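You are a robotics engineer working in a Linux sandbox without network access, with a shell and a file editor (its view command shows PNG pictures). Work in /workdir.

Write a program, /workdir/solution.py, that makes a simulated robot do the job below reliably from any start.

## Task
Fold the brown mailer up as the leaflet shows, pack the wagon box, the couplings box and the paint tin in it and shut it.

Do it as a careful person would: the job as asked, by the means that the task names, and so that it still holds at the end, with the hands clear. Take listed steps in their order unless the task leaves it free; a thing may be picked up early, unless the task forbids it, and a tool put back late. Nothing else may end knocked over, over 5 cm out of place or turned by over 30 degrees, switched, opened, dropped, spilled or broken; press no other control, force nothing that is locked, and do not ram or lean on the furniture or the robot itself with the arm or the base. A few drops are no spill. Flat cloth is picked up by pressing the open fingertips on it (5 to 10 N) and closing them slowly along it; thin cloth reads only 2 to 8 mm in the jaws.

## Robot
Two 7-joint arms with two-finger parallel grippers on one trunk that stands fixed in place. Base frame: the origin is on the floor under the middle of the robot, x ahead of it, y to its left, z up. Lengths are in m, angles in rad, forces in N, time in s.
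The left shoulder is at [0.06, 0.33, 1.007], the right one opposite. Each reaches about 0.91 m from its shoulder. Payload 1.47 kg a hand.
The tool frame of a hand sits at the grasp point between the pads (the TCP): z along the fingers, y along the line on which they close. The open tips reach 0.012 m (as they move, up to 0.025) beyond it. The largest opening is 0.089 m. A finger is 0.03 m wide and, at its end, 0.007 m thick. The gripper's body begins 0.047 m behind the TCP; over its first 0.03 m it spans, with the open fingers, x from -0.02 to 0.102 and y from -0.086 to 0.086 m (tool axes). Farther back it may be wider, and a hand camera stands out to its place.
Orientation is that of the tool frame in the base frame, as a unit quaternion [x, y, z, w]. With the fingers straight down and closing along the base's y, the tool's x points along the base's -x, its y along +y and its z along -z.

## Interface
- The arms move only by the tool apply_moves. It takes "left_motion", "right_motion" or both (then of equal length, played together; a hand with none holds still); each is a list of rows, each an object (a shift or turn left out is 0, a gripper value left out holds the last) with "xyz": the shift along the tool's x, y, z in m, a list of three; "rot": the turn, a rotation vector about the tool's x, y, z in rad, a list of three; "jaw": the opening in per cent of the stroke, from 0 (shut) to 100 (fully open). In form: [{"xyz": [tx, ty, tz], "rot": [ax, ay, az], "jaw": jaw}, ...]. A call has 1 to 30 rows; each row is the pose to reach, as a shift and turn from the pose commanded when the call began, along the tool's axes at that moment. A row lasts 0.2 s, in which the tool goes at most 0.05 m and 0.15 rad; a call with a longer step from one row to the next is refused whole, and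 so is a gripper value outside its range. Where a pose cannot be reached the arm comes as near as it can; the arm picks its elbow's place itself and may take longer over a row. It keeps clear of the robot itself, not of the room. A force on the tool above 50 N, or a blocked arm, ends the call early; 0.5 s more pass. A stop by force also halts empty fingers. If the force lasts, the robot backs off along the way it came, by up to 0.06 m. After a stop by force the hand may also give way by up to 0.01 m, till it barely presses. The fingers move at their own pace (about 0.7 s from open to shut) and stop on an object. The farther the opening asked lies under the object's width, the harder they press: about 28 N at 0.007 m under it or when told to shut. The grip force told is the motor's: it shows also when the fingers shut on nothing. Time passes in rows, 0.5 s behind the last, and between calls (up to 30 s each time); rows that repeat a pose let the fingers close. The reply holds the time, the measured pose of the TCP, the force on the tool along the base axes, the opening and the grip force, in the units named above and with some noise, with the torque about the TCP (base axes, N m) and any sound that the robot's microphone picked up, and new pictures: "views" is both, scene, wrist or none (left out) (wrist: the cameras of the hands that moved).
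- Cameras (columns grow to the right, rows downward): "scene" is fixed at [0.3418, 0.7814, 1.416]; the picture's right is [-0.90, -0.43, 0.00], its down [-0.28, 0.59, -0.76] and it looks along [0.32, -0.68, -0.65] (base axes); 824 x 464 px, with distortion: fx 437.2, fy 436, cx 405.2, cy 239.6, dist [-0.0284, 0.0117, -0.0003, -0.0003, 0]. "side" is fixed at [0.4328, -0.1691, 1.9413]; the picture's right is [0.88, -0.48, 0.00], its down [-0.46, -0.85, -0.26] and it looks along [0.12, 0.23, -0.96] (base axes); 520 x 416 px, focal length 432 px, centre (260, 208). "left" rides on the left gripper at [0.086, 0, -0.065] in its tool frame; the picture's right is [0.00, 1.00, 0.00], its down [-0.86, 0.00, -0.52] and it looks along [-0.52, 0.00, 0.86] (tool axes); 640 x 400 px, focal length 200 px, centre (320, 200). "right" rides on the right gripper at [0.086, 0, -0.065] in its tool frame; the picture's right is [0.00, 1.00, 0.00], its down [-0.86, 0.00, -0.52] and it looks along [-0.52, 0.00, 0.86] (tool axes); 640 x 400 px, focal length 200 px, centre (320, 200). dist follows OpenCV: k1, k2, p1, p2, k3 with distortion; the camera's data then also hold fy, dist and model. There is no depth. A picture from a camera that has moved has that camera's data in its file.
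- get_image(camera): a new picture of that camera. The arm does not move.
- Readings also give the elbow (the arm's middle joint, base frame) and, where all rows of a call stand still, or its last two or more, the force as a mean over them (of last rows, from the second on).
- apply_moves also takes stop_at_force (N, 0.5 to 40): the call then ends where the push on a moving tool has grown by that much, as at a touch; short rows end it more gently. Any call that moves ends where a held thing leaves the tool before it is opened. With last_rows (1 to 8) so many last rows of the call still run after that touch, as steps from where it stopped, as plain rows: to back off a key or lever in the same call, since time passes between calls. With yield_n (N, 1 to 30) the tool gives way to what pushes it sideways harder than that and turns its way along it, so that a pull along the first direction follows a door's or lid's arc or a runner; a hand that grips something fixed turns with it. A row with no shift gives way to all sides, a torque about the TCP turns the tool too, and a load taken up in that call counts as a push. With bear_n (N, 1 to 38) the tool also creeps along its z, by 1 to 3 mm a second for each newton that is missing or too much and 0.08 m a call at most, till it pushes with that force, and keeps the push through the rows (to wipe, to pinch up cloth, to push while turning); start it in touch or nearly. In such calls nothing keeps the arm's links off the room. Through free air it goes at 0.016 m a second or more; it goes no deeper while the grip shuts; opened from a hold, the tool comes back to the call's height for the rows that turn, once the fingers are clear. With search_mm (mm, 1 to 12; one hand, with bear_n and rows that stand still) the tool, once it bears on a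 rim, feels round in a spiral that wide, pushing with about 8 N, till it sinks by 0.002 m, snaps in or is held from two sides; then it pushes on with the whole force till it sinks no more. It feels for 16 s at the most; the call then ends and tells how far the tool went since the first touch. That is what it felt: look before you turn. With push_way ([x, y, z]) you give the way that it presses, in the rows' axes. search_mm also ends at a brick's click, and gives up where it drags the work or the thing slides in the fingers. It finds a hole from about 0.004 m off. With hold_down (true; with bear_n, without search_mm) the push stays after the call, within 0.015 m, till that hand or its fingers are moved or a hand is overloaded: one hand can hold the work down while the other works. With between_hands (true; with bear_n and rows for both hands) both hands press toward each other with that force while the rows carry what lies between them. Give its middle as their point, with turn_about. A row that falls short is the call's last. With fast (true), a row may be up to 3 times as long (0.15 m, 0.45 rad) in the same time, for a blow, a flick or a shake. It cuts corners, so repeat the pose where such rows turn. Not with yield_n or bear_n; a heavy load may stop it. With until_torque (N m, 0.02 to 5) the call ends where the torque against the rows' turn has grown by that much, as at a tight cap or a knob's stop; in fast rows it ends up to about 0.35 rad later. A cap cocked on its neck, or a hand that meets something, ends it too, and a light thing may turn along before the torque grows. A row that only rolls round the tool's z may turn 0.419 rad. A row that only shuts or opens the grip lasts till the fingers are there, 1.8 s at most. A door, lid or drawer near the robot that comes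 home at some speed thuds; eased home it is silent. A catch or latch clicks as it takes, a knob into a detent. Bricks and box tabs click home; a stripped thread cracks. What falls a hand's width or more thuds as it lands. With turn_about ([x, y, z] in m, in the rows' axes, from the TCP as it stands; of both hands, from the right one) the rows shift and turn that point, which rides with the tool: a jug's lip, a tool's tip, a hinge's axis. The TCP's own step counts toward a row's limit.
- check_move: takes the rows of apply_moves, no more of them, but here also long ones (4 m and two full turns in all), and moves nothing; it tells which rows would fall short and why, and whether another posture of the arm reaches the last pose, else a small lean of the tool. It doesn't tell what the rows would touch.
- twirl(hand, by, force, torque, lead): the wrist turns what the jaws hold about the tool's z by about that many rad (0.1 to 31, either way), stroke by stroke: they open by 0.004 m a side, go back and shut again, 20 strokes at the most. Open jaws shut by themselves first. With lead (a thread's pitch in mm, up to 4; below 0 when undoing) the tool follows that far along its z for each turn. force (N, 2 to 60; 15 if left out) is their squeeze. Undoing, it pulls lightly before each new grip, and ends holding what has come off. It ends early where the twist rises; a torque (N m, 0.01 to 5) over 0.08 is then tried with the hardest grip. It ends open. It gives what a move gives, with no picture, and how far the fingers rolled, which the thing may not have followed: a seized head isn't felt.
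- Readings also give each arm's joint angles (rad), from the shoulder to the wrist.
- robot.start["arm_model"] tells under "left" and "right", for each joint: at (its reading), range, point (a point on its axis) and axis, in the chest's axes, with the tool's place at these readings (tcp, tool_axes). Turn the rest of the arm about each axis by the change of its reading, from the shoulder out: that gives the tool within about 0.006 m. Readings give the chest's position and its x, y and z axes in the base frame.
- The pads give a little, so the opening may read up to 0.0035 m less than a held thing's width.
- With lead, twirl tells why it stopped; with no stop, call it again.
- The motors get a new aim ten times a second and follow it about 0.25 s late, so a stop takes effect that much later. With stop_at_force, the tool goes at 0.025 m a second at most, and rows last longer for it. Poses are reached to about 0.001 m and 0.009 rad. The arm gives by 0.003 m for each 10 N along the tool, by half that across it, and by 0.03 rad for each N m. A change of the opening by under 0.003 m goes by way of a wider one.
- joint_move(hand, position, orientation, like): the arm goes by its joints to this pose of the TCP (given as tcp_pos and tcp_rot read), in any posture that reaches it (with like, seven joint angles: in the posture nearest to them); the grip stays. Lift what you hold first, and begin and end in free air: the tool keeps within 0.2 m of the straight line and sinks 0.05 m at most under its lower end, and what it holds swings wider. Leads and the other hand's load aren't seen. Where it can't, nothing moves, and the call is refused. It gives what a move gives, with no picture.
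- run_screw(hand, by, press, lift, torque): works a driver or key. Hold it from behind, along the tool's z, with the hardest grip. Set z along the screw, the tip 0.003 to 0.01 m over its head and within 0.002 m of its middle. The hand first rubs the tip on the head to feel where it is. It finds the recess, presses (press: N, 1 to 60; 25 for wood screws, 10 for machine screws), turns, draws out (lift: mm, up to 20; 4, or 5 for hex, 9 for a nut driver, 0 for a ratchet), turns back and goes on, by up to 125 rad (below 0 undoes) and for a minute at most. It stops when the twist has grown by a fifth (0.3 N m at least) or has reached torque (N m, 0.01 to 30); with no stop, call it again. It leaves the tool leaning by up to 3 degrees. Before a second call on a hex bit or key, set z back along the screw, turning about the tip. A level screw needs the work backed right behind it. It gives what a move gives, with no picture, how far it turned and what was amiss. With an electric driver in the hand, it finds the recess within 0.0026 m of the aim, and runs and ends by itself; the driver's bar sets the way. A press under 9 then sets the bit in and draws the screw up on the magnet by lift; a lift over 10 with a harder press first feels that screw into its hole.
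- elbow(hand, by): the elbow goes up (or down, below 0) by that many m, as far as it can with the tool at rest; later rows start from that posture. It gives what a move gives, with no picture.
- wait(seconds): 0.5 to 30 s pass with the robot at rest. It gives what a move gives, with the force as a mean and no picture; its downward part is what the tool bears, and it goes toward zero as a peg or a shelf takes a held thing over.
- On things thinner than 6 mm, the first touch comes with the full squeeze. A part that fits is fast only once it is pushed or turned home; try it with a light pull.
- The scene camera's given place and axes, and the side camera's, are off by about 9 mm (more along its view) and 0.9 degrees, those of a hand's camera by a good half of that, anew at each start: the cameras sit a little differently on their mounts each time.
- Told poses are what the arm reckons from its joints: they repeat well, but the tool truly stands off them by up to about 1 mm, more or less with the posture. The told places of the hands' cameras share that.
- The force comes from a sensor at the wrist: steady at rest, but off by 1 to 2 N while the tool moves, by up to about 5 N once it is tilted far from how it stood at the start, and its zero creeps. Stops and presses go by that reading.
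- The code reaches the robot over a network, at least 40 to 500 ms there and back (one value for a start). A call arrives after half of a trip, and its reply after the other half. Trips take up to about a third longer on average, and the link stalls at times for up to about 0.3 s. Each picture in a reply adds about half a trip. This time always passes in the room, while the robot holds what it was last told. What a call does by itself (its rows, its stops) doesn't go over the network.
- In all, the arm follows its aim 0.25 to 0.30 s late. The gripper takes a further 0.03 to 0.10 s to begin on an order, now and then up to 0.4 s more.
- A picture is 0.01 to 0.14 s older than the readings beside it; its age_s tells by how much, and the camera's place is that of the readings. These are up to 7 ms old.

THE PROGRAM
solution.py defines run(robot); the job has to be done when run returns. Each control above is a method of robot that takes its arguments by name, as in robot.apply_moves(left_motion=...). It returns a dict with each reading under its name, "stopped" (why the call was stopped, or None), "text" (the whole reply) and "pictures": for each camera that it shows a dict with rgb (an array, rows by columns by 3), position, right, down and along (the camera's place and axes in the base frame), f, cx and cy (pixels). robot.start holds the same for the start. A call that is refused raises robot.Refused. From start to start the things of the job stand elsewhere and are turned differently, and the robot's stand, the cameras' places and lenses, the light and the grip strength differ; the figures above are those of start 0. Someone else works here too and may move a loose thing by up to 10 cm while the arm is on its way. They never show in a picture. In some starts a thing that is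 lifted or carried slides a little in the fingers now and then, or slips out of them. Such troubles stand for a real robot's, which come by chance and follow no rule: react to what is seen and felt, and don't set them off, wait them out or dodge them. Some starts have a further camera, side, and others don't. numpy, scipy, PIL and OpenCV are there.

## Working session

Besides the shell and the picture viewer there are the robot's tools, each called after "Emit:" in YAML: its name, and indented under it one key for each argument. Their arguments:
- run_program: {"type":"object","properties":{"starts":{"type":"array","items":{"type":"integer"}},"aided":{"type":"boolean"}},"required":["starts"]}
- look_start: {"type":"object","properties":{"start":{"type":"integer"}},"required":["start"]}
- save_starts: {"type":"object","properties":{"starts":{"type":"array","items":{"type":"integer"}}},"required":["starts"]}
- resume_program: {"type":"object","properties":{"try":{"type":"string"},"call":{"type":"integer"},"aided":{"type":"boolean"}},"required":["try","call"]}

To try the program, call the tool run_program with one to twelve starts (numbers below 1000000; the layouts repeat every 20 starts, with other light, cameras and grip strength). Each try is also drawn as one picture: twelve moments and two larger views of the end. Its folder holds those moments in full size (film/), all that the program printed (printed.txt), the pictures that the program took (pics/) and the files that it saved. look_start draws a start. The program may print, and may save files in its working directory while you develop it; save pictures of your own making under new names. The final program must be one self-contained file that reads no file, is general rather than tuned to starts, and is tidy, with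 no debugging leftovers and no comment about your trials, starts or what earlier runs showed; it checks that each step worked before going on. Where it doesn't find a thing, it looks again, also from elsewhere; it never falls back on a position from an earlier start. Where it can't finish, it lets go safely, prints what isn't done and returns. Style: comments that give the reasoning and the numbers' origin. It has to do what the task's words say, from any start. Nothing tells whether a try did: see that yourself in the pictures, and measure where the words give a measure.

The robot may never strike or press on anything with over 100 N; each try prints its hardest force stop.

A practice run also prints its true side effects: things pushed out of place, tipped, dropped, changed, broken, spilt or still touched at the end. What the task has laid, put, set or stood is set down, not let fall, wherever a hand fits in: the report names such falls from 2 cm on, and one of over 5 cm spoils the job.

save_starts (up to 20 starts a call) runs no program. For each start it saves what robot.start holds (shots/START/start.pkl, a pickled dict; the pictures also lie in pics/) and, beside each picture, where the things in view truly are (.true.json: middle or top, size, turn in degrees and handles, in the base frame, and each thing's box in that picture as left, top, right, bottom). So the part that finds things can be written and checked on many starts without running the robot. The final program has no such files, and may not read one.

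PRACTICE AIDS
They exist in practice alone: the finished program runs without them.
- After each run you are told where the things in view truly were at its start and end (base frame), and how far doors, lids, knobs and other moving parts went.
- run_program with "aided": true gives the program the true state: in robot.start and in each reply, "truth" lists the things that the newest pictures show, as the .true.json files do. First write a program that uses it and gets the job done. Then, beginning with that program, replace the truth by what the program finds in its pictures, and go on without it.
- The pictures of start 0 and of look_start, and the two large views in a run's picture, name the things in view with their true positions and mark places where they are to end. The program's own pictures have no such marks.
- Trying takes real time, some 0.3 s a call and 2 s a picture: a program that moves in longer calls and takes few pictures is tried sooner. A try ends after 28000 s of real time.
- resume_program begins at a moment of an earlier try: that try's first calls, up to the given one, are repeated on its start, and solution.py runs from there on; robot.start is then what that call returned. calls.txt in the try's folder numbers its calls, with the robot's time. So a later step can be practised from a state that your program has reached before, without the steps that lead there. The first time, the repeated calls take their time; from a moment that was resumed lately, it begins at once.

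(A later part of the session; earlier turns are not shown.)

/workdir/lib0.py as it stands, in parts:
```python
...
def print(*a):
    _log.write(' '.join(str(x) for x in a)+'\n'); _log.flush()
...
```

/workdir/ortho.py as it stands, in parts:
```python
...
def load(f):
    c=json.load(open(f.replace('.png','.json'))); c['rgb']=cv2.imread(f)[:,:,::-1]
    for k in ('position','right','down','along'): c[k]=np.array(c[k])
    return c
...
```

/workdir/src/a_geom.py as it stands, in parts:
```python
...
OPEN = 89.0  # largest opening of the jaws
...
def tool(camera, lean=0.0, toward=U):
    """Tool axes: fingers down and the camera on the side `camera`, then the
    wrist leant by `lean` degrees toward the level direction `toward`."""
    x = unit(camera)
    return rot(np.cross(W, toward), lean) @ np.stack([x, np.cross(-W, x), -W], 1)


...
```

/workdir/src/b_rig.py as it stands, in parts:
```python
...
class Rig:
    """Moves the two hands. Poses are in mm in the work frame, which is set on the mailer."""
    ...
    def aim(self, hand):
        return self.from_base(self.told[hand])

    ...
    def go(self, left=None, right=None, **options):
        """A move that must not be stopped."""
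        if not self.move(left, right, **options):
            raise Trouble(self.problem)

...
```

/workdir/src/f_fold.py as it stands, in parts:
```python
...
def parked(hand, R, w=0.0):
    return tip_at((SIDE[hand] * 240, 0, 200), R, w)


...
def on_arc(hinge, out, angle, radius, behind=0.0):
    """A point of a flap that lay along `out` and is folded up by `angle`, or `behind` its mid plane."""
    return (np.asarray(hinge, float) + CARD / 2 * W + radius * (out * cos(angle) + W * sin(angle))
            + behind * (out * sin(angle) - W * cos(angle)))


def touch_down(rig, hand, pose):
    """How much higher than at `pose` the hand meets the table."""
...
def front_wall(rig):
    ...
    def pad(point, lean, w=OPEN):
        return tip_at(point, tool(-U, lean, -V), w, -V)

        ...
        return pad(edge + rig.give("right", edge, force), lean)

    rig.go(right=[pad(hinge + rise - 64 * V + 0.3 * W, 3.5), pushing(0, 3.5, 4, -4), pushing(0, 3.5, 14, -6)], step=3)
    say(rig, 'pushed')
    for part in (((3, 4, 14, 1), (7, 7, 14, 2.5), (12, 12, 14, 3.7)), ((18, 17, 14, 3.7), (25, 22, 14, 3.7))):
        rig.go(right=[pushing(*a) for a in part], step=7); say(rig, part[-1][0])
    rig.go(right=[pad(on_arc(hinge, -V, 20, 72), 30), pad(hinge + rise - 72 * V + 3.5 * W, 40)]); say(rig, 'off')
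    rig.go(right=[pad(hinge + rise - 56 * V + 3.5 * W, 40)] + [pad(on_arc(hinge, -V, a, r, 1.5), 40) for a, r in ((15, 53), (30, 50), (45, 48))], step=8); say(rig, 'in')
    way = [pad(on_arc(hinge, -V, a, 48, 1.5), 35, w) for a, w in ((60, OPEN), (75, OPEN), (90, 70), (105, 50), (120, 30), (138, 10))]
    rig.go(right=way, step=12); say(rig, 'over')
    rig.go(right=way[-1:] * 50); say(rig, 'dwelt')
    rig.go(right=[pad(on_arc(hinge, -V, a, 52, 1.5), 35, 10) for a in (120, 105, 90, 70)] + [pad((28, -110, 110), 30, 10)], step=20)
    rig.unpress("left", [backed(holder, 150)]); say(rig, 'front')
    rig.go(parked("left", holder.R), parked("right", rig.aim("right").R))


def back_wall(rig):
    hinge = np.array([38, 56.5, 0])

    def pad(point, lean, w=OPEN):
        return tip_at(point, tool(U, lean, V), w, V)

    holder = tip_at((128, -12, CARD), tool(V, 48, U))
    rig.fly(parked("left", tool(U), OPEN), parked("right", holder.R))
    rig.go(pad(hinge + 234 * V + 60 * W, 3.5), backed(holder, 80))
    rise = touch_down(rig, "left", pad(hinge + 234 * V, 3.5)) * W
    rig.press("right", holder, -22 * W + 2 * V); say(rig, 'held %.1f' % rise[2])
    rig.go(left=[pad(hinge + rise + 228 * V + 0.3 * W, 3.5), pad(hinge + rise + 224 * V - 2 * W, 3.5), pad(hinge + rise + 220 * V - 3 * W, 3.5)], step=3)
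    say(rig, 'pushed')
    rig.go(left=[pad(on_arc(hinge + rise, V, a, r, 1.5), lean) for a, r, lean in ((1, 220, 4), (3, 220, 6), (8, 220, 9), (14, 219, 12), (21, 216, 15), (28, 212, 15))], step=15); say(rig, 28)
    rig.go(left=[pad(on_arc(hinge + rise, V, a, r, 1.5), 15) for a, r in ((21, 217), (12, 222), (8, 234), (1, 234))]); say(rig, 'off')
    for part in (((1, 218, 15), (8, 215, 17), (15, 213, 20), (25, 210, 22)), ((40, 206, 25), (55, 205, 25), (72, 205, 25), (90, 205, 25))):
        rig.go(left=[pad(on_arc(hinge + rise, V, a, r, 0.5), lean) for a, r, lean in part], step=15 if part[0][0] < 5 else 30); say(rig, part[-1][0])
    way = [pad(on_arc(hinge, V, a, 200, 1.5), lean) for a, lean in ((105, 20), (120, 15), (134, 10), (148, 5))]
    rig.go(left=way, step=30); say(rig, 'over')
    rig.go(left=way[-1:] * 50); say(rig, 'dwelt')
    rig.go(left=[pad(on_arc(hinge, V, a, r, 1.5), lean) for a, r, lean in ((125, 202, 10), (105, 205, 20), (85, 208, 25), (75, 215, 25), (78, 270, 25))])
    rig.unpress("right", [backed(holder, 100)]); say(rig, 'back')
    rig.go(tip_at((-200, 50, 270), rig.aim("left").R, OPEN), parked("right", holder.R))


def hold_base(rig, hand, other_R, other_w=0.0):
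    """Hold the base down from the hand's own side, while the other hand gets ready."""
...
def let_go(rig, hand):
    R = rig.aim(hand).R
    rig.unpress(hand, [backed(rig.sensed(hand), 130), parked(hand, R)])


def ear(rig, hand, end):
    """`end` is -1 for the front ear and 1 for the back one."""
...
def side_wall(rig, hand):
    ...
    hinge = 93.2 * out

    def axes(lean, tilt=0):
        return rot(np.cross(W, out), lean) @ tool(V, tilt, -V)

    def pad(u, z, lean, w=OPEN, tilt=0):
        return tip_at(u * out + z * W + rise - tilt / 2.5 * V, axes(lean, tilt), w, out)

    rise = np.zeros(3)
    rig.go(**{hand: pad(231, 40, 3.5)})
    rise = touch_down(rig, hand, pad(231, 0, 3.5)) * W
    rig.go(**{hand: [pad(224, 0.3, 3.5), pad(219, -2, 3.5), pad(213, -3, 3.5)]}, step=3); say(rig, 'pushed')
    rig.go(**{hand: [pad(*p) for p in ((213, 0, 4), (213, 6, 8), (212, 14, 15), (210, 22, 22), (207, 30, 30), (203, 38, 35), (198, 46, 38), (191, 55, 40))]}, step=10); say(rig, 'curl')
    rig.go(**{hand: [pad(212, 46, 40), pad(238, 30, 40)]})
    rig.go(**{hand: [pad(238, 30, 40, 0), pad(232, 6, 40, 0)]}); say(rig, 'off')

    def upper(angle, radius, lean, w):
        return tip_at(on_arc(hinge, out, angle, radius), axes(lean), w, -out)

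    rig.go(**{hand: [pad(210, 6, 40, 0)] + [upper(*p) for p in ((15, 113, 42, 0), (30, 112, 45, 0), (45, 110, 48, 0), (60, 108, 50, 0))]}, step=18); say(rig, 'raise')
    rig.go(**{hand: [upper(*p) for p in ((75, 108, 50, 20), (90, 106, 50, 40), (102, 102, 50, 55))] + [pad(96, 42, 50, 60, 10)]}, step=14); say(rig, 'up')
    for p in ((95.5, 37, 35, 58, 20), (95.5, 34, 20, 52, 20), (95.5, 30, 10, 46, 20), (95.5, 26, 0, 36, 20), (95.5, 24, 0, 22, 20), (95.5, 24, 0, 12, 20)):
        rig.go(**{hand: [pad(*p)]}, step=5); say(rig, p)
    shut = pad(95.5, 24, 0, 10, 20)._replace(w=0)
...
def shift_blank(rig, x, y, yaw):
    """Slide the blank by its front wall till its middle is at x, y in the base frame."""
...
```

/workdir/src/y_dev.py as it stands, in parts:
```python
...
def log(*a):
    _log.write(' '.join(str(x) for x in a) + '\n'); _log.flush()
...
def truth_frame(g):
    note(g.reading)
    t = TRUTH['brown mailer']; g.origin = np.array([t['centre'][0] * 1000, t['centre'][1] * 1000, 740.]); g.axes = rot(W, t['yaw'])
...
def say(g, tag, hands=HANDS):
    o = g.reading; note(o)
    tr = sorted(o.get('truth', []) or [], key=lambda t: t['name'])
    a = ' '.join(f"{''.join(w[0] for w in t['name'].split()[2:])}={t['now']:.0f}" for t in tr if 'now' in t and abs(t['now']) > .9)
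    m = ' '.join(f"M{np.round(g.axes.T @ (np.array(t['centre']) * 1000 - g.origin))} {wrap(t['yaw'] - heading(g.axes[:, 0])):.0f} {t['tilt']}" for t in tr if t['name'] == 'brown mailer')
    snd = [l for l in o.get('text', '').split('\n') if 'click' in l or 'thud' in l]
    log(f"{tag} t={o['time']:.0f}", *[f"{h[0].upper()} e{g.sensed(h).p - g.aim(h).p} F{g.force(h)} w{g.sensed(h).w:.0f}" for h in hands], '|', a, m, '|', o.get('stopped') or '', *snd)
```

```bash
cd /workdir && cat kin.py reach.py ortho.py
```

```text
import numpy as np, pickle
from scipy.spatial.transform import Rotation as Rot
from scipy.spatial import cKDTree
import cv2
np.set_printoptions(precision=1,suppress=True,linewidth=200)
S0=pickle.load(open('/workdir/shots/4/start.pkl','rb'))
U,V,W=np.eye(3)
def unit(v): v=np.asarray(v,float); return v/np.linalg.norm(v)
def rot(axis,deg): return Rot.from_rotvec(unit(axis)*np.radians(deg)).as_matrix()
def axes(z,x):
    z=unit(z); x=np.asarray(x,float); x=unit(x-z*(x@z)); return np.stack([x,np.cross(z,x),z],1)
def tip_len(w): return 59.1+np.sqrt(55**2-(w/2-9)**2)+61-150
def rod(a,t):
    K=np.array([[0,-a[2],a[1]],[a[2],0,-a[0]],[-a[1],a[0],0]]); return np.eye(3)+np.sin(t)*K+(1-np.cos(t))*K@K
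class Arm:
    def __init__(s,h):
        m=S0['arm_model'][h]; s.h=h; s.q0=np.array(m['at']); s.lim=np.array(m['range'])
        s.P=np.array(m['point'])*1000+[0,0,1007]; s.A=np.array([unit(a) for a in m['axis']])
        s.p=np.array(m['tcp'])*1000+[0,0,1007]; s.R=Rot.from_matrix(np.array(m['tool_axes']).T).as_matrix()
    def fk(s,q):
        R=np.eye(3); t=np.zeros(3); P=[];A=[]
        for i in range(7):
            p=R@s.P[i]+t; a=R@s.A[i]; P.append(p); A.append(a)
            Q=rod(a,q[i]-s.q0[i]); R=Q@R; t=Q@(t-p)+p
        return R@s.p+t,R@s.R,np.array(P),np.array(A)
    def ik(s,p,R,q,n=40,pull=0.0):
        q=np.array(q,float)
        for it in range(n):
            x,Q,P,A=s.fk(q)
            e=np.r_[(p-x)/300,Rot.from_matrix(R@Q.T).as_rotvec()]
            J=np.vstack([np.cross(A,x-P).T/300,A.T])
            Ji=J.T@np.linalg.inv(J@J.T+1e-3*np.eye(6))
            g=np.zeros(7); g[2]=-q[2]*pull
            d=Ji@e+(np.eye(7)-Ji@J)@g
            q=q+d*min(1,0.3/(abs(d).max()+1e-9)); q[:6]=np.clip(q[:6],s.lim[:6,0],s.lim[:6,1])
            if abs(e).max()<1e-4 and (it>8 or not pull): break
        x,Q,P,A=s.fk(q)
        return q,np.linalg.norm(p-x)+300*np.linalg.norm(Rot.from_matrix(R@Q.T).as_rotvec())
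ARM={h:Arm(h) for h in ('left','right')}
def solve(h,p,R):
    a=ARM[h]; sg=1 if h=='right' else -1
    d=p-R[:,2]*250-a.P[0]
    q=np.array([sg*np.arctan2(d[1],d[0]),0,0,1.6,0,1.3,0.]); q[3]=a.q0[3]
    q,e=a.ik(p,R,q,80,0.3); q[6]=(q[6]+np.pi)%(2*np.pi)-np.pi
    return q,e
# ---- card
def outline():
    def arc(c,r,a0,a1): return [(c[0]+r*np.cos(a),c[1]+r*np.sin(a)) for a in np.radians(np.linspace(a0,a1,5))]
    P={}
    rect=lambda u0,u1,v0,v1:[(u0,v0),(u1,v0),(u1,v1),(u0,v1)]
    P['base']=(None,None,None,rect(-93.2,93.2,-56.5,56.5))
    P['fw']=('base',(0,-56.5),-U,rect(-90,90,-117.5,-56.5))
    P['bw']=('base',(0,56.5),U,rect(-90,90,56.5,117.5))
    P['l']=('bw',(0,117.5),U,rect(-82,82,117.5,227.1))
    P['tf']=('l',(0,227.1),U,[(-78.5,227.1),(78.5,227.1)]+arc((56.5,260),22,0,90)+arc((-56.5,260),22,90,180))
    for n,s in (('r',1),('l',-1)):
        m=lambda pts,t=1:[(s*u,t*v) for u,v in pts]
        ear=[(90,59.5),(139,59.5),(143,63),(143,102),(117,116),(90,116)]
        P[n+'fe']=('fw',(s*90,0),-s*V,m(ear,-1)); P[n+'be']=('bw',(s*90,0),-s*V,m(ear))
        P[n+'ow']=('base',(s*93.2,0),-s*V,m(rect(93.2,154.2,-58,58)))
        P[n+'wt']=(n+'ow',(s*154.2,0),-s*V,m(rect(154.2,161.3,-54,54)))
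        P[n+'iw']=(n+'wt',(s*161.3,0),-s*V,m([(161.3,-54),(221,-51.5),(221,51.5),(161.3,54)]))
        P[n+'lw']=('l',(s*82,0),-s*V,m([(82,121),(100,126),(115,141),(134.5,168),(134.5,204),(82,221)]))
    return P
PANELS=outline()
def card(ang):
    T={}
    for n,(par,piv,ax,pts) in PANELS.items():
        if par is None: T[n]=(np.eye(3),np.zeros(3)); continue
        R,t=T[par]; Q=rot(ax,ang.get(n,0)); c=np.array([*piv,1.5]); T[n]=(R@Q,R@(c-Q@c)+t)
    return T
def panel_pts(n,T): R,t=T[n]; return np.c_[np.array(PANELS[n][3]),np.full(len(PANELS[n][3]),1.5)]@R.T+t
def dist_panel(X,n,T):
    R,t=T[n]; L=(X-t)@R; poly=np.array(PANELS[n][3],float)
    a=poly; b=np.roll(poly,-1,0); e=b-a
    d=L[:,None,:2]-a; k=np.clip((d*e).sum(-1)/(e*e).sum(-1),0,1)
    dd=np.linalg.norm(d-k[...,None]*e,axis=-1).min(1)
    cr=e[:,0]*d[...,1]-e[:,1]*d[...,0]; ins=(cr>=0).all(1)|(cr<=0).all(1)
    dd[ins]=0
    return np.hypot(dd,np.maximum(abs(L[:,2]-1.5)-1.5,0))
# ---- hand: convex parts in the tool frame (mm, TCP origin)
def hand_parts(w):
    t=tip_len(w); parts={}
    for s,n in ((1,'f+'),(-1,'f-')):
        y=w/2
        parts[n]=[(x,s*(y+a),t+b) for x in (-15,15) for a,b in ((0,0),(5.5,0),(10,-30),(14,-42),(0,-42))]
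        parts['k'+n[1]]=[(x,s*a,b) for x in (-15,15) for a,b in ((y,t-42),(y+14,t-40),(y+35,t-57),(y+38,t-68),(45,-95),(12,-90))]
    parts['palm']=[(x*a,y*b,z) for x in (-1,1) for y in (-1,1) for a,b,z in ((20,35,-47),(25,50,-62),(30,52,-90))]
    cyl=lambda r,z:[(r*np.cos(a),r*np.sin(a),z) for a in np.arange(12)*np.pi/6]
    parts['body']=[(x*30,y*52,-90) for x in (-1,1) for y in (-1,1)]+cyl(38,-125)+cyl(38,-150)
    parts['wrist']=cyl(42,-150)+cyl(46,-285)
    parts['box']=[(x,y,z) for x in (-60,-28) for y in (-22,22) for z in (-128,-85)]
    parts['cam']=[(x,y,z) for x in (70,102) for y in (-22,22) for z in (-82,-50)]
    parts['arm']=[(x,y,z) for y in (-8,8) for x,z in ((75,-78),(88,-78),(30,-135),(30,-150))]
    return {k:np.array(v,float) for k,v in parts.items()}
from scipy.spatial import ConvexHull
from functools import lru_cache
@lru_cache(None)
def hand_cloud(w):
    out={}
    for k,v in hand_parts(w).items():
        pts=[]
        for tri in ConvexHull(v).simplices:
            a,b,c=v[tri]; n=int(max(np.linalg.norm(a-b),np.linalg.norm(a-c),np.linalg.norm(b-c))/(3 if k[0]=='f' else 6))+1
            i,j=np.meshgrid(np.arange(n+1),np.arange(n+1)); m=i+j<=n
            pts.append(a+np.outer(i[m],b-a)/n+np.outer(j[m],c-a)/n)
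        p=np.vstack(pts); _,ix=np.unique(np.round(p/(2 if k[0]=='f' else 4)),axis=0,return_index=True); out[k]=np.vstack([p[ix],v])
    return out
def cloud(pose):
    p,R,w=pose; return {k:v@R.T+p for k,v in hand_cloud(int(round(w))).items()}
def report(tag,ang,L=None,Rr=None,places=((380,170,-90),),near=8):
    T=card(ang); out=[]; C={}
    for h,pose in (('left',L),('right',Rr)):
        if pose is None: continue
        c=C[h]=cloud(pose); s=h[0].upper()+':'
        for k,X in c.items():
            if X[:,2].min()<near and k[0]!='f': s+=f' {k}/table {X[:,2].min():.0f}'
            for n in PANELS:
                d=dist_panel(X,n,T).min()
                if d<near and not(n=='base' and k[0]=='f'): s+=f' {k}/{n} {d:.0f}'
        for x,y,yaw in places:
            A=rot(W,yaw); q,e=solve(h,A@pose[0]+[x,y,740],A@pose[1])
            s+=f' [j7 {q[6]:.1f} j6 {q[5]:.1f} j5 {q[4]:.1f} j4 {q[3]:.1f}'+(f' MISS {e:.0f}' if e>1 else '')+']'
        out.append(s)
    if len(C)==2:
        best=min((cKDTree(a).query(b)[0].min(),ka,kb) for ka,a in C['left'].items() for kb,b in C['right'].items() if np.linalg.norm(a.mean(0)-b.mean(0))<220) if np.linalg.norm(L[0]-Rr[0])<200 else (99,'','')
        out.append(f'hands {best[0]:.0f} {best[1]}/{best[2]}')
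    print(tag,*out,sep='\n    ')
def draw(frames,name='pics/t.png',S=1.25):
    rows=[]
    for tag,ang,L,Rr in frames:
        T=card(ang); tiles=[]
        for (a,b,d,o) in ((U,V,W,(270,300)),(U,W,-V,(270,340)),(V,W,U,(240,340))):
            im=np.full((int(480/S),int(540/S),3),255,np.uint8); items=[]
            pr=lambda X:np.int32(np.c_[o[0]+X@a,o[1]-X@b]/S*16)
            for n in PANELS: X=panel_pts(n,T); items.append((X.mean(0)@d,pr(X),(60,120,190)))
            for pose,col in ((L,(0,160,0)),(Rr,(220,0,0))):
                if pose is None: continue
                for k,v in hand_parts(pose[2]).items():
                    X=v@pose[1].T+pose[0]; items.append((X.mean(0)@d,cv2.convexHull(pr(X))[:,0],col))
            for _,p,col in items: cv2.polylines(im,[p],True,col,1,cv2.LINE_AA,4)
            cv2.putText(im,str(tag),(3,14),0,0.5,(0,0,0)); tiles.append(im)
        rows.append(np.hstack(tiles))
    cv2.imwrite(name,np.vstack(rows))
def tipat(p,R,w=0,side=0):
    return np.asarray(p,float)-R@[0,side*w/2,tip_len(w)],R,w
if __name__=='__main__':
    for h in ARM:
        a=ARM[h]; print(a.fk(a.q0)[0],solve(h,a.p,a.R),a.q0)
    d=pickle.load(open('/workdir/shots/0/start.pkl','rb'))
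    for h in ARM: print(ARM[h].fk(d[h+'_joint angles'])[0],d[h+'_tcp_pos'])
import sys; sys.path.insert(0,'/workdir')
import kin
exec(open('/workdir/src/a_geom.py').read())
np.set_printoptions(precision=1,suppress=True,linewidth=200)
def ik(h,pose,place):
    A=rot(W,place[2]); p=A@pose.p+[place[0],place[1],740]; R=A@pose.R
    q,e=kin.solve(h,p,R); P=kin.ARM[h].fk(q)[2]
    return q,e,P
def show(tag,h,pose,places):
    s=f'{tag:12s}'
    for pl in places:
        q,e,P=ik(h,pose,pl); d=np.linalg.norm(P[5]-P[1])
        s+=f' | d{d:3.0f} j2{q[1]:4.1f} j4{q[3]:4.1f} j5{q[4]:4.1f} j6{q[5]:4.1f} j7{q[6]:4.1f}'+(f' MISS{e:.0f}' if e>1 else '')
    print(s)
if __name__=='__main__':
    places=[(358,178,-74),(420,220,-90),(470,200,-90)]
    t=unit([-1,-.27,0]); R=tool(-np.cross(W,t),50,t)
    for u,v in ((124,92),(125,58),(115,40),(95,20),(60,29)): show(f'lfe {u}','left',tip_at((-u,-v,25),R),places)
    show('lfe app','left',tip_at((-190,-95,85),tool(V,50,-U)),places)
    show('lfe str','left',tip_at((-124,-92,28),tool(V,50,-U)),places)
    show('lbe','left',tip_at((-124,92,28),tool(V,50,-U)),places)
    show('rbe','right',tip_at((60,29,25),tool(V,50,U)),places)
    show('rbe','right',tip_at((124,92,25),tool(V,50,U)),places)
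    show('l side','left',tip_at((-232,0,6),tool(V,40,-U)),places)
    show('r side','right',tip_at((232,0,6),tool(-V,40,U)),places)
    show('r pinch','right',tip_at((90,0,24),tool(-V)),places)
    show('r hold','right',tip_at((45,0,3),tool(U,20,U)),places)
    show('tuck','left',tip_at((38,290,0),tool(-U,15,V),89,V),places)
    show('tuck25','left',tip_at((38,247,90),tool(-U,22,V),89,V),places)
    show('tuck148','left',tip_at((38,-113,107),tool(-U,5,V),89,V),places)
    show('front','right',tip_at((28,-128,3),tool(U,40,-V),89,-V),places)
    show('pack','right',tip_at((0,0,10),tool(-V),50),places)
    show('pack hi','right',tip_at((0,0,130),tool(-V),50),places)
import numpy as np, cv2, json, glob
def load(f):
    c=json.load(open(f.replace('.png','.json'))); c['rgb']=cv2.imread(f)[:,:,::-1]
    for k in ('position','right','down','along'): c[k]=np.array(c[k])
    return c
def project(c,P):
    d=P-c['position']; z=d@c['along']; x=d@c['right']/z; y=d@c['down']/z
    if 'dist' in c:
        k1,k2,p1,p2,k3=c['dist']; r=x*x+y*y; g=1+k1*r+k2*r*r+k3*r**3
        x,y=x*g+2*p1*x*y+p2*(r+2*x*x),y*g+p1*(r+2*y*y)+2*p2*x*y
    return np.stack([c['cx']+c['f']*x,c['cy']+c.get('fy',c['f'])*y],-1)
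if __name__=='__main__':
    fs=sorted(glob.glob('runs/003_start12/pics/*_left.png'))[1:7]
    c0=np.array([0.374,0.158,0.743]); yaw=-15.2
    f=np.array([np.cos(np.radians(yaw)),np.sin(np.radians(yaw)),0]); l=np.array([-f[1],f[0],0])
    S=3
    U,V=np.meshgrid(np.arange(-240*S,240*S)/S/1000,np.arange(300*S,-130*S,-1)/S/1000)
    P=c0+V[...,None]*f-U[...,None]*l
    out=np.zeros(U.shape+(3,),np.uint8); best=np.full(U.shape,9.)
    for fn in fs:
        c=load(fn); uv=project(c,P).astype(np.float32)-0.5
        im=cv2.remap(c['rgb'],uv[...,0],uv[...,1],cv2.INTER_CUBIC)
        d=np.linalg.norm(P-c['position'],axis=-1)
        ok=(uv[...,0]>1)&(uv[...,0]<638)&(uv[...,1]>1)&(uv[...,1]<232)&(d<best)&((P-c['position'])@c['along']>0)
        out[ok]=im[ok]; best[ok]=d[ok]
    for k in range(-240,241,20):
        cv2.line(out,((k+240)*S,0),((k+240)*S,12),(0,0,255),1); cv2.putText(out,str(k),((k+240)*S-12,26),0,0.4,(0,0,255))
    for k in range(-120,301,20):
        cv2.line(out,(0,(300-k)*S),(12,(300-k)*S),(0,0,255),1); cv2.putText(out,str(k),(14,(300-k)*S+4),0,0.4,(0,0,255))
    cv2.imwrite('pics/ortho.png',out[:,:,::-1])
```

View /workdir/runs/032_start7/film/11_209s.png

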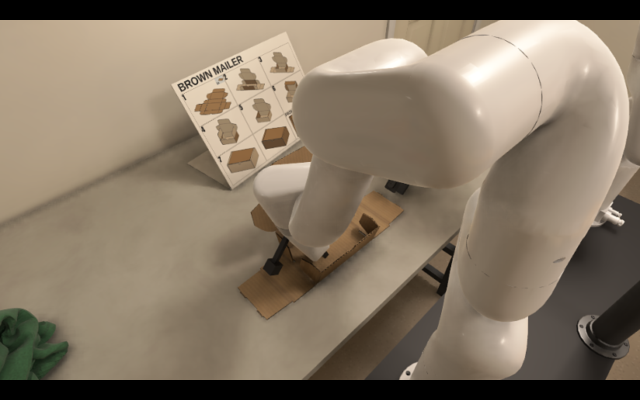

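View /workdir/pics/leaf.png

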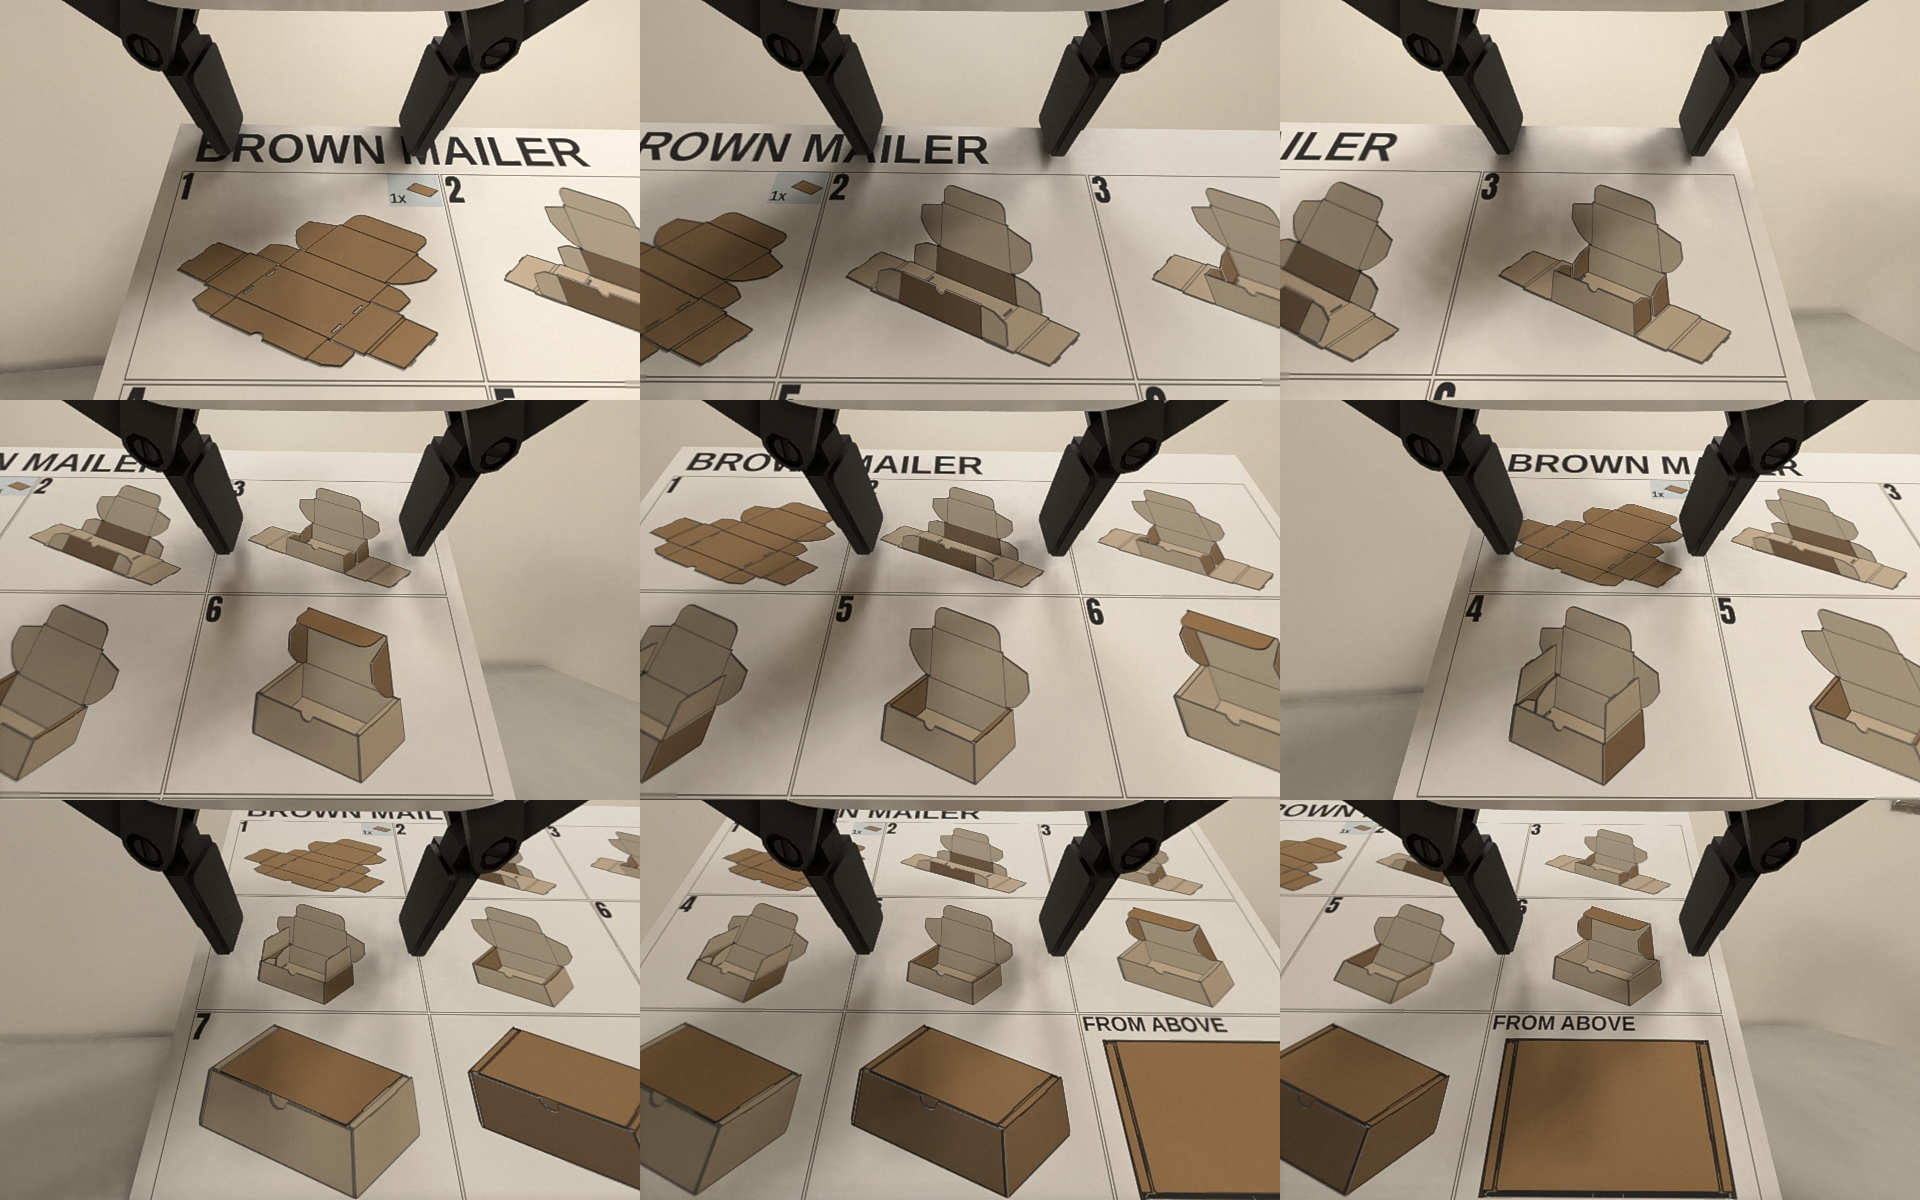

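```bash
cd /workdir && grep -h "^held" runs/03[01]*/log.txt | cut -c1-20; python3 - <<'E'
import json,glob
for s in range(20):
    t=json.load(open(f'shots/{s}/pics/000_scene.true.json')) if glob.glob(f'shots/{s}/pics/000_scene.true.json') else None
    if t is None: print(glob.glob(f'shots/{s}/*'),glob.glob(f'shots/{s}/pics/*')); break
    if s==0: print(json.dumps(t)[:2500])
E
```

```text
held 0.4 t=19 L e[ 3
held -0.4 t=64 L e[-
held 1.1 t=19 L e[ 2
held 0.9 t=65 L e[-0
held 0.9 t=66 L e[-0
held t=110 L e[0.5 0
{"time_s": 0.0, "things": [{"name": "brown mailer", "centre": [0.564, 0.236, 0.741], "size": [0.186, 0.113, 0.003], "yaw": -76.0, "tilt": 0, "foot_top_z": [0.74, 0.743], "box": [384, 263, 458, 343]}, {"name": "wagon box", "centre": [0.673, -0.213, 0.761], "size": [0.092, 0.042, 0.03], "yaw": 163.0, "tilt": 0, "foot_top_z": [0.746, 0.776], "box": [437, 158, 473, 185]}, {"name": "brown mailer inside", "top": [0.568, 0.237, 0.743], "size": [0.142, 0.086], "yaw": -76.0}, {"name": "couplings box", "centre": [0.693, -0.135, 0.756], "size": [0.052, 0.036, 0.02], "yaw": 151.0, "tilt": 0, "foot_top_z": [0.746, 0.766], "box": [426, 175, 448, 195]}, {"name": "paint tin", "centre": [0.739, -0.072, 0.761], "size": [0.034, 0.034, 0.03], "yaw": 158.0, "tilt": 0, "foot_top_z": [0.746, 0.776], "box": [404, 182, 418, 199]}, {"name": "brown mailer front wall", "centre": [0.48, 0.216, 0.741], "moves": "turns", "axis": [-0.24, 0.97, 0.0], "pivot": [0.509, 0.223, 0.741], "now": 0.0, "shut_open": [90.0, 0.0], "box": [444, 273, 486, 348]}, {"name": "brown mailer right front ear", "centre": [0.508, 0.105, 0.741], "handles": [[0.516, 0.087, 0.741]], "moves": "turns", "axis": [-0.97, -0.24, 0.0], "pivot": [0.5, 0.128, 0.741], "now": -0.0, "shut_open": [90.0, 0.0], "box": [459, 257, 485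, 277]}, {"name": "brown mailer left front ear", "centre": [0.454, 0.328, 0.741], "handles": [[0.453, 0.348, 0.741]], "moves": "turns", "axis": [0.97, 0.24, 0.0], "pivot": [0.458, 0.303, 0.741], "now": -0.0, "shut_open": [90.0, 0.0], "box": [442, 341, 476, 370]}, {"name": "brown mailer right outer wall", "centre": [0.593, 0.116, 0.741], "moves": "turns", "axis": [-0.97, -0.24, 0.0], "pivot": [0.586, 0.146, 0.741], "now": -0.0, "shut_open": [90.0, 0.0], "box": [405, 245, 461, 272]}, {"name": "brown mailer right wall top", "centre": [0.601, 0.083, 0.741], "moves": "turns", "axis": [-0.97, -0.24, 0.0], "pivot": [0.601, 0.087, 0.741], "now": 0.0, "shut_open": [90.0, 0.0], "box": [413, 243, 460, 252]}, {"name": "brown mailer left outer wall", "centre": [0.535, 0.357, 0.741], "moves": "turns", "axis": [0.97, 0.24, 0.0], "pivot": [0.542, 0.327, 0.741], "now": -0.0, "shut_open": [90.0, 0.0], "box": [375, 331, 444, 371]}, {"name": "brown mailer right inner wall", "centre": [0.609, 0.051, 0.741], "handles": [[0.615, 0.029, 0.741]], "moves": "turns", "axis": [-0.97, -0.24, 0.0], "pivot": [0.602, 0.08, 0.741], "now": 0.0, "shut_open": [90.0, 0.0], "box": [414, 228, 461, 251]}, {"name": "brown mailer left wall top"
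```

```bash
cd /workdir && python3 - <<'E'
s=open('src/f_fold.py').read()
s=s.replace('''    rise = np.zeros(3)
    rig.go(**{hand: pad(231, 40, 3.5)})
    rise = touch_down(rig, hand, pad(231, 0, 3.5)) * W
    rig.go(**{hand: [pad(224, 0.3, 3.5),''','''    rise = np.zeros(3)
    rig.go(**{hand: [pad(231, 40, 3.5), pad(231, 8, 3.5)]})
    rig.go(**{hand: [pad(230, 0, 3.5), pad(224, -0.5, 3.5),''')
s=s.replace('''    rig.go(**{hand: [pad(212, 46, 40), pad(238, 30, 40)]})
    rig.go(**{hand: [pad(238, 30, 40, 0), pad(232, 6, 40, 0)]}); say(rig, 'off')
''','''    rig.go(**{hand: [pad(212, 50, 40), pad(245, 40, 40), pad(245, 45, 40, 0)]})
    rig.go(**{hand: [pad(245, 45, 40, 0), pad(232, 6, 40, 0)]}); say(rig, 'off')
''')
open('src/f_fold.py','w').write(s)
E
cat > exp.py <<'E'
def run(g):
    g=Rig(g); truth_frame(g)
    hold_base(g,'left',tool(V),OPEN); truth_frame(g)
    side_wall(g,'right'); let_go(g,'left'); truth_frame(g); say(g,'END')
E
./mk
```

```text
built
13:06:45
```

Emit:
resume_program:
  try: "032_start7"
  call: 68
  aided: true

```text
start 7: the program crashed; ended at 221 s after 17 calls; force stops 1, the hardest at 50 N; side effects: mailer is still touched; mailer right side is still touched; mailer right inner is still touched; picture: runs/033_start7/film.png
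truly, at the start (base frame, m): brown mailer middle [0.361, 0.179, 0.741], turned -74.0 degrees; wagon box middle [0.565, -0.185, 0.761], turned 157.0 degrees; brown mailer inside top [0.365, 0.18, 0.743], turned -74.0 degrees; couplings box middle [0.592, -0.109, 0.756], turned 146.0 degrees; paint tin middle [0.643, -0.051, 0.761], turned 153.0 degrees; brown mailer back wall middle [0.445, 0.203, 0.741], turned to -0.0 degrees (shut 90.0, open 0.0); brown mailer left back ear middle [0.412, 0.313, 0.741], turned to 0.0 degrees (shut 90.0, open 0.0); brown mailer lid middle [0.527, 0.226, 0.741], turned to -0.0 degrees (shut 90.0, open 0.0); brown mailer left outer wall middle [0.327, 0.298, 0.741], turned to -0.0 degrees (shut 90.0, open 0.0); brown mailer right back ear middle [0.475, 0.092, 0.741], turned to 0.0 degrees (shut 90.0, open 0.0); brown mailer right inner wall middle [0.413, -0.005, 0.741], turned to 0.0 degrees (shut 90.0, open 0.0); brown mailer front wall middle [0.278, 0.155, 0.741], turned to 0.0 degrees (shut 90.0, open 0.0); brown mailer left lid wing middle [0.499, 0.327, 0.741], turned to 0.0 degrees (shut 90.0, open 0.0); brown mailer right outer wall middle [0.395, 0.059, 0.741], turned to -0.0 degrees (shut 90.0, open 0.0); goods board middle [0.599, -0.118, 0.743], turned 153.0 degrees; brown mailer left wall top middle [0.318, 0.331, 0.741], turned to 0.0 degrees (shut 90.0, open 0.0)
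truly, at the end (base frame, m): brown mailer middle [0.424, 0.221, 0.742], turned -90.0 degrees; wagon box middle [0.565, -0.185, 0.761], turned 157.0 degrees; brown mailer inside top [0.428, 0.221, 0.743], turned -90.0 degrees; couplings box middle [0.592, -0.109, 0.756], turned 146.0 degrees; paint tin middle [0.643, -0.051, 0.761], turned 153.0 degrees; brown mailer right wall top middle [0.424, 0.129, 0.806], turned to 30.2 degrees (shut 90.0, open 0.0); brown mailer right inner wall middle [0.424, 0.15, 0.786], turned to 109.8 degrees (shut 90.0, open 0.0); brown mailer right front ear middle [0.384, 0.131, 0.776], turned to 89.5 degrees (shut 90.0, open 0.0); brown mailer right outer wall middle [0.424, 0.127, 0.772], turned to 89.3 degrees (shut 90.0, open 0.0); brown mailer left front ear middle [0.383, 0.313, 0.776], turned to 84.7 degrees (shut 90.0, open 0.0); brown mailer left back ear middle [0.466, 0.315, 0.777], turned to 81.1 degrees (shut 90.0, open 0.0); brown mailer right back ear middle [0.467, 0.131, 0.777], turned to 89.2 degrees (shut 90.0, open 0.0); brown mailer left outer wall middle [0.423, 0.345, 0.742], turned to 0.5 degrees (shut 90.0, open 0.0); brown mailer front wall middle [0.359, 0.221, 0.771], turned to 74.6 degrees (shut 90.0, open 0.0); brown mailer back wall middle [0.49, 0.222, 0.771], turned to 71.0 degrees (shut 90.0, open 0.0); brown mailer left wall top middle [0.423, 0.379, 0.742], turned to -0.1 degrees (shut 90.0, open 0.0)
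truly, parts that move: brown mailer back wall turns from 90 (shut) to 0 (open) degrees: -0 at the start, -0 to 77.8 on the way, 71 at the end; brown mailer left back ear turns from 90 (shut) to 0 (open) degrees: 0 at the start, 0 to 148.9 on the way, 81.1 at the end; brown mailer lid turns from 90 (shut) to 0 (open) degrees: -0 at the start, -0 to 10.5 on the way, 9.4 at the end; brown mailer left outer wall turns from 90 (shut) to 0 (open) degrees: -0 at the start, -0 to 0.5 on the way, 0.5 at the end; brown mailer right back ear turns from 90 (shut) to 0 (open) degrees: 0 at the start, 0 to 148.6 on the way, 89.2 at the end; brown mailer right inner wall turns from 90 (shut) to 0 (open) degrees: 0 at the start, 0 to 109.8 on the way, 109.8 at the end; brown mailer front wall turns from 90 (shut) to 0 (open) degrees: 0 at the start, 0 to 76.3 on the way, 74.6 at the end; brown mailer left lid wing turns from 90 (shut) to 0 (open) degrees: 0 at the start, 0 to 0 on the way, -0 at the end
Traceback (most recent call last):
  File "solution.py", line 412, in run
    side_wall(g,'right'); let_go(g,'left'); truth_frame(g); say(g,'END')
    ~~~~~~~~~^^^^^^^^^^^
  File "solution.py", line 357, in side_wall
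    rig.go(**{hand: [pad(*p)]}, step=5); say(rig, p)
    ~~~~~~^^^^^^^^^^^^^^^^^^^^^^^^^^^^^
  File "solution.py", line 166, in go
    raise Trouble(self.problem)
<run_path>.Trouble: stopped in row 2 (left hand): the force on the tool passed its limit at 50 N (the readings are from after the stop); the commanded pose is now the measured one
```

```bash
cd /workdir && ./lg; ls runs/033_start7/film
```

```text
runs/033_start7
pushed t=200 L e[-2.4 4.5 8.8] F[-3.4 -2.2 19.8] w0 R e[4.8 1.3 2.9] F[9 -1.2 9 ] w89 | bw=71 fw=76 lbe=81 lfe=85 rbe=81 rfe=82 rwt=1 M[0 0 1] 0 0 | 
curl t=203 L e[-2.5 4.5 8.8] F[-3.3 -2.4 20.3] w0 R e[-0.5 -0.2 -0.3] F[1.2 0.6 0 ] w89 | bw=71 fw=76 lbe=81 lfe=85 rbe=81 rfe=82 riw=9 row=21 rwt=11 M[0 0 1] 0 0 | 
off t=207 L e[-2.5 4.5 8.8] F[-2.2 -1.1 19.9] w0 R e[-0.7 -0.4 0.1] F[-0.2 0.8 0.6] w0 | bw=71 fw=76 lbe=81 lfe=85 l=9 row=3 rwt=1 M[0 0 1] 0 0 | 
raise t=210 L e[-4.2 4.7 8.8] F[-5.5 -1.1 19.3] w0 R e[-0.2 0.2 1 ] F[1.4 1.5 2.1] w0 | bw=71 fw=76 lbe=81 lfe=85 rfe=82 riw=13 row=46 rwt=19 M[-4 1 1] 0 0 | 
up t=213 L e[-4.1 4.7 8.8] F[-5.3 -0.9 19.2] w0 R e[-0.7 0 0.9] F[0.4 1.4 2.9] w60 | bw=71 fw=76 lbe=81 lfe=85 rbe=103 rfe=107 riw=13 row=94 rwt=36 M[-4 1 1] 0 0 | 
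(95.5, 37, 35, 58, 20) t=215 L e[-4 4.7 8.8] F[-5 -1 19] w0 R e[-0.7 -0.6 0.9] F[1 0.3 3.8] w58 | bw=72 fw=76 lbe=81 lfe=85 rbe=109 rfe=106 riw=24 row=94 rwt=60 M[-4 1 1] 0 0 | 
(95.5, 34, 20, 52, 20) t=216 L e[-4 4.7 8.8] F[-5 -1.2 19.6] w0 R e[-1.1 -0.7 3 ] F[0.3 -0.4 4.8] w53 | bw=71 fw=76 lbe=81 lfe=85 rbe=107 rfe=110 riw=68 row=95 rwt=45 M[-4 1 1] 0 0 | 
(95.5, 30, 10, 46, 20) t=218 L e[-3.9 4.7 8.8] F[-4.8 -1.2 19.6] w0 R e[-2.8 -0.7 4.3] F[-1.4 0.3 6.6] w46 | bw=71 fw=75 lbe=81 lfe=85 rbe=98 rfe=99 riw=95 row=93 rwt=35 M[-4 1 1] 0 0 | 
(95.5, 26, 0, 36, 20) t=219 L e[-3.6 4.6 8.4] F[-4.5 -0.9 19 ] w0 R e[-6.4 -0.3 13.1] F[-3.1 -1.2 19 ] w38 | bw=71 fw=75 lbe=81 lfe=85 rbe=91 rfe=91 riw=104 row=90 rwt=33 M[-4 1 1] 0 0 | 
13:12:02
00_98s.png
01_104s.png
02_120s.png
03_127s.png
04_135s.png
05_145s.png
06_163s.png
07_173s.png
08_182s.png
09_192s.png
10_215s.png
11_221s.png
```

View /workdir/runs/033_start7/film.png

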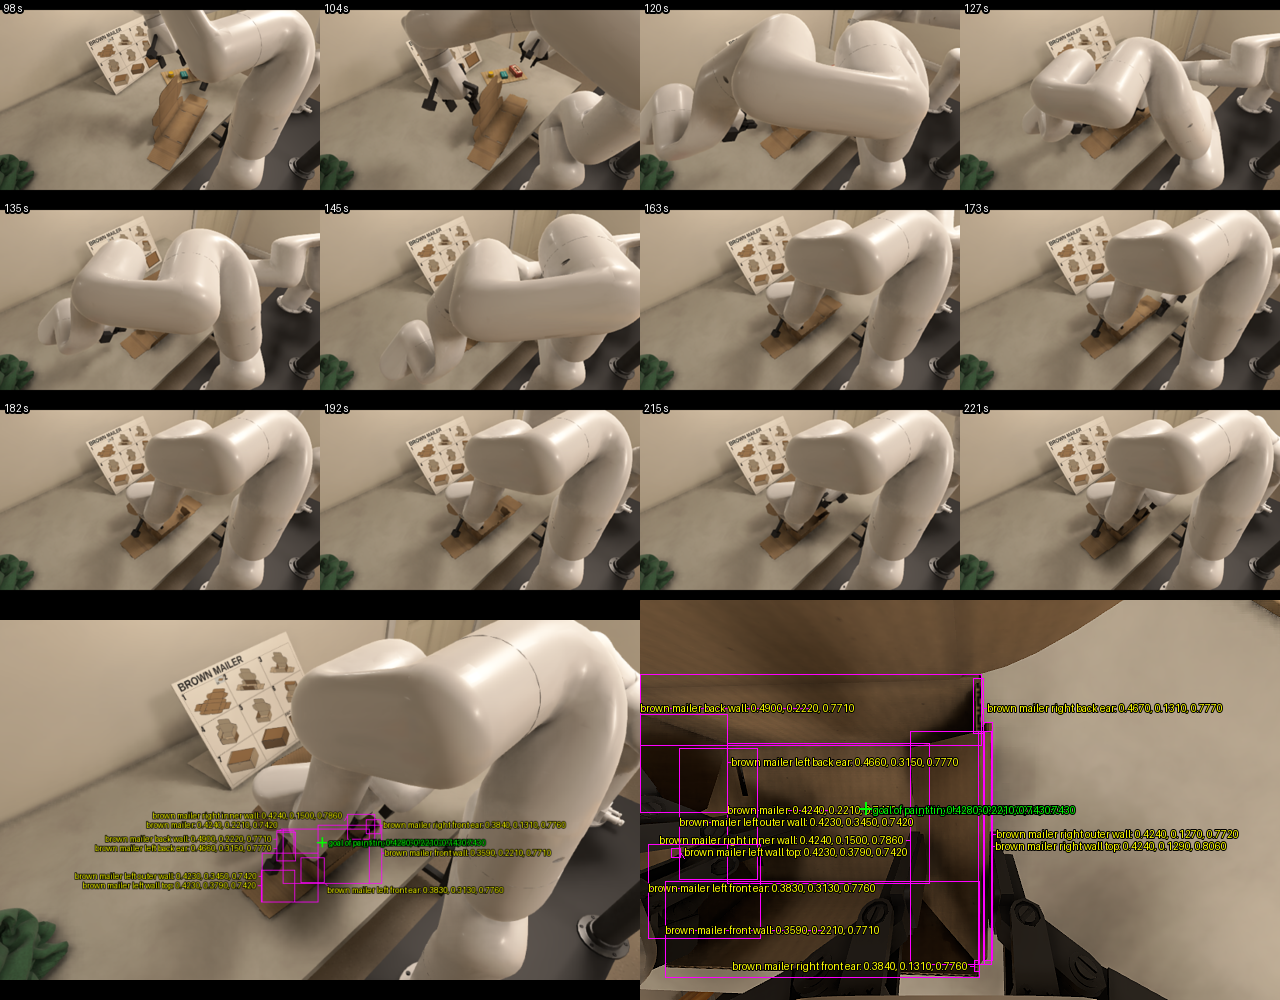

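```bash
cd /workdir
python3 - <<'E'
s=open('src/f_fold.py').read()
s=s.replace('''(120, 30), (138, 10))]
    rig.go(right=way, step=12); say(rig, 'over')
    rig.go(right=way[-1:] * 50); say(rig, 'dwelt')
''','''(120, 30), (PAR[0], 10))]
    rig.go(right=way, step=12); say(rig, 'over')
    for _ in range(PAR[1]):
        rig.go(right=way[-1:] * 60); say(rig, 'dwelt', ['right'])
''')
s=s.replace('''    way = [pad(on_arc(hinge, V, a, 200, 1.5), lean) for a, lean in ((105, 20), (120, 15), (134, 10), (148, 5))]
    rig.go(left=way, step=30); say(rig, 'over')
    rig.go(left=way[-1:] * 50); say(rig, 'dwelt')
    rig.go(left=[pad(on_arc(hinge, V, a, r, 1.5), lean) for a, r, lean in ((125, 202, 10), (105, 205, 20), (85, 208, 25), (75, 215, 25), (78, 270, 25))])
''','''    way = [pad(on_arc(hinge, V, a, 200, 1.5), lean) for a, lean in ((105, 28), (120, 38), (135, 48))]
    rig.go(left=way, step=30); say(rig, 'over')
    rig.go(left=[pad(on_arc(hinge, V, 135, 200, 1.5), 48, w) for w in (70, 50, 30, 10, 0, 0)]); say(rig, 'closed')
    way = [pad(on_arc(hinge, V, a, r, 5), lean, 0) for a, r, lean in ((135, 150, 40), (135, 100, 30), (137, 70, 22), (PAR[0], 50, 15))]
    rig.go(left=way, step=25); say(rig, 'slid')
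    for _ in range(PAR[1]):
        rig.go(left=way[-1:] * 60); say(rig, 'dwelt', ['left'])
    rig.go(left=[pad(on_arc(hinge, V, a, r, 5), lean, 0) for a, r, lean in ((132, 100, 25), (125, 200, 25), (105, 205, 25), (85, 208, 25), (75, 215, 25), (78, 270, 25))])
''')
open('src/f_fold.py','w').write(s)
E
cat > exp.py <<'E'
def run(g):
    global PAR
    g=Rig(g); truth_frame(g)
    PAR={179:(138,5),181:(146,3),158:(154,2),206:(142,4)}[int(round(g.origin[1]))]; log(PAR)
    front_wall(g); truth_frame(g); say(g,'END')
    back_wall(g); truth_frame(g); say(g,'END')
    shift_blank(g,420,220,-90); truth_frame(g); say(g,'END')
    hold_base(g,'right',tool(V,50,-U)); truth_frame(g)
    ear(g,'left',1); ear(g,'left',-1); g.go(left=parked('left',g.aim('left').R)); let_go(g,'right'); truth_frame(g); say(g,'END')
    hold_base(g,'left',tool(V,50,U)); truth_frame(g)
    ear(g,'right',1); ear(g,'right',-1); g.go(right=parked('right',g.aim('right').R)); let_go(g,'left'); truth_frame(g); say(g,'END')
E
cat >> src/y_dev.py <<'E'
def guarded(f):
    def run(robot):
        try: f(robot)
        except Trouble as e:
            import traceback; log('TROUBLE', e, [l.name + ':' + str(l.lineno) for l in traceback.extract_tb(e.__traceback__)][2:])
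    return run
E
sed -i 's/^def run(g):/@guarded\ndef run(g):/' exp.py
./mk
```

```text
built
13:14:51
```

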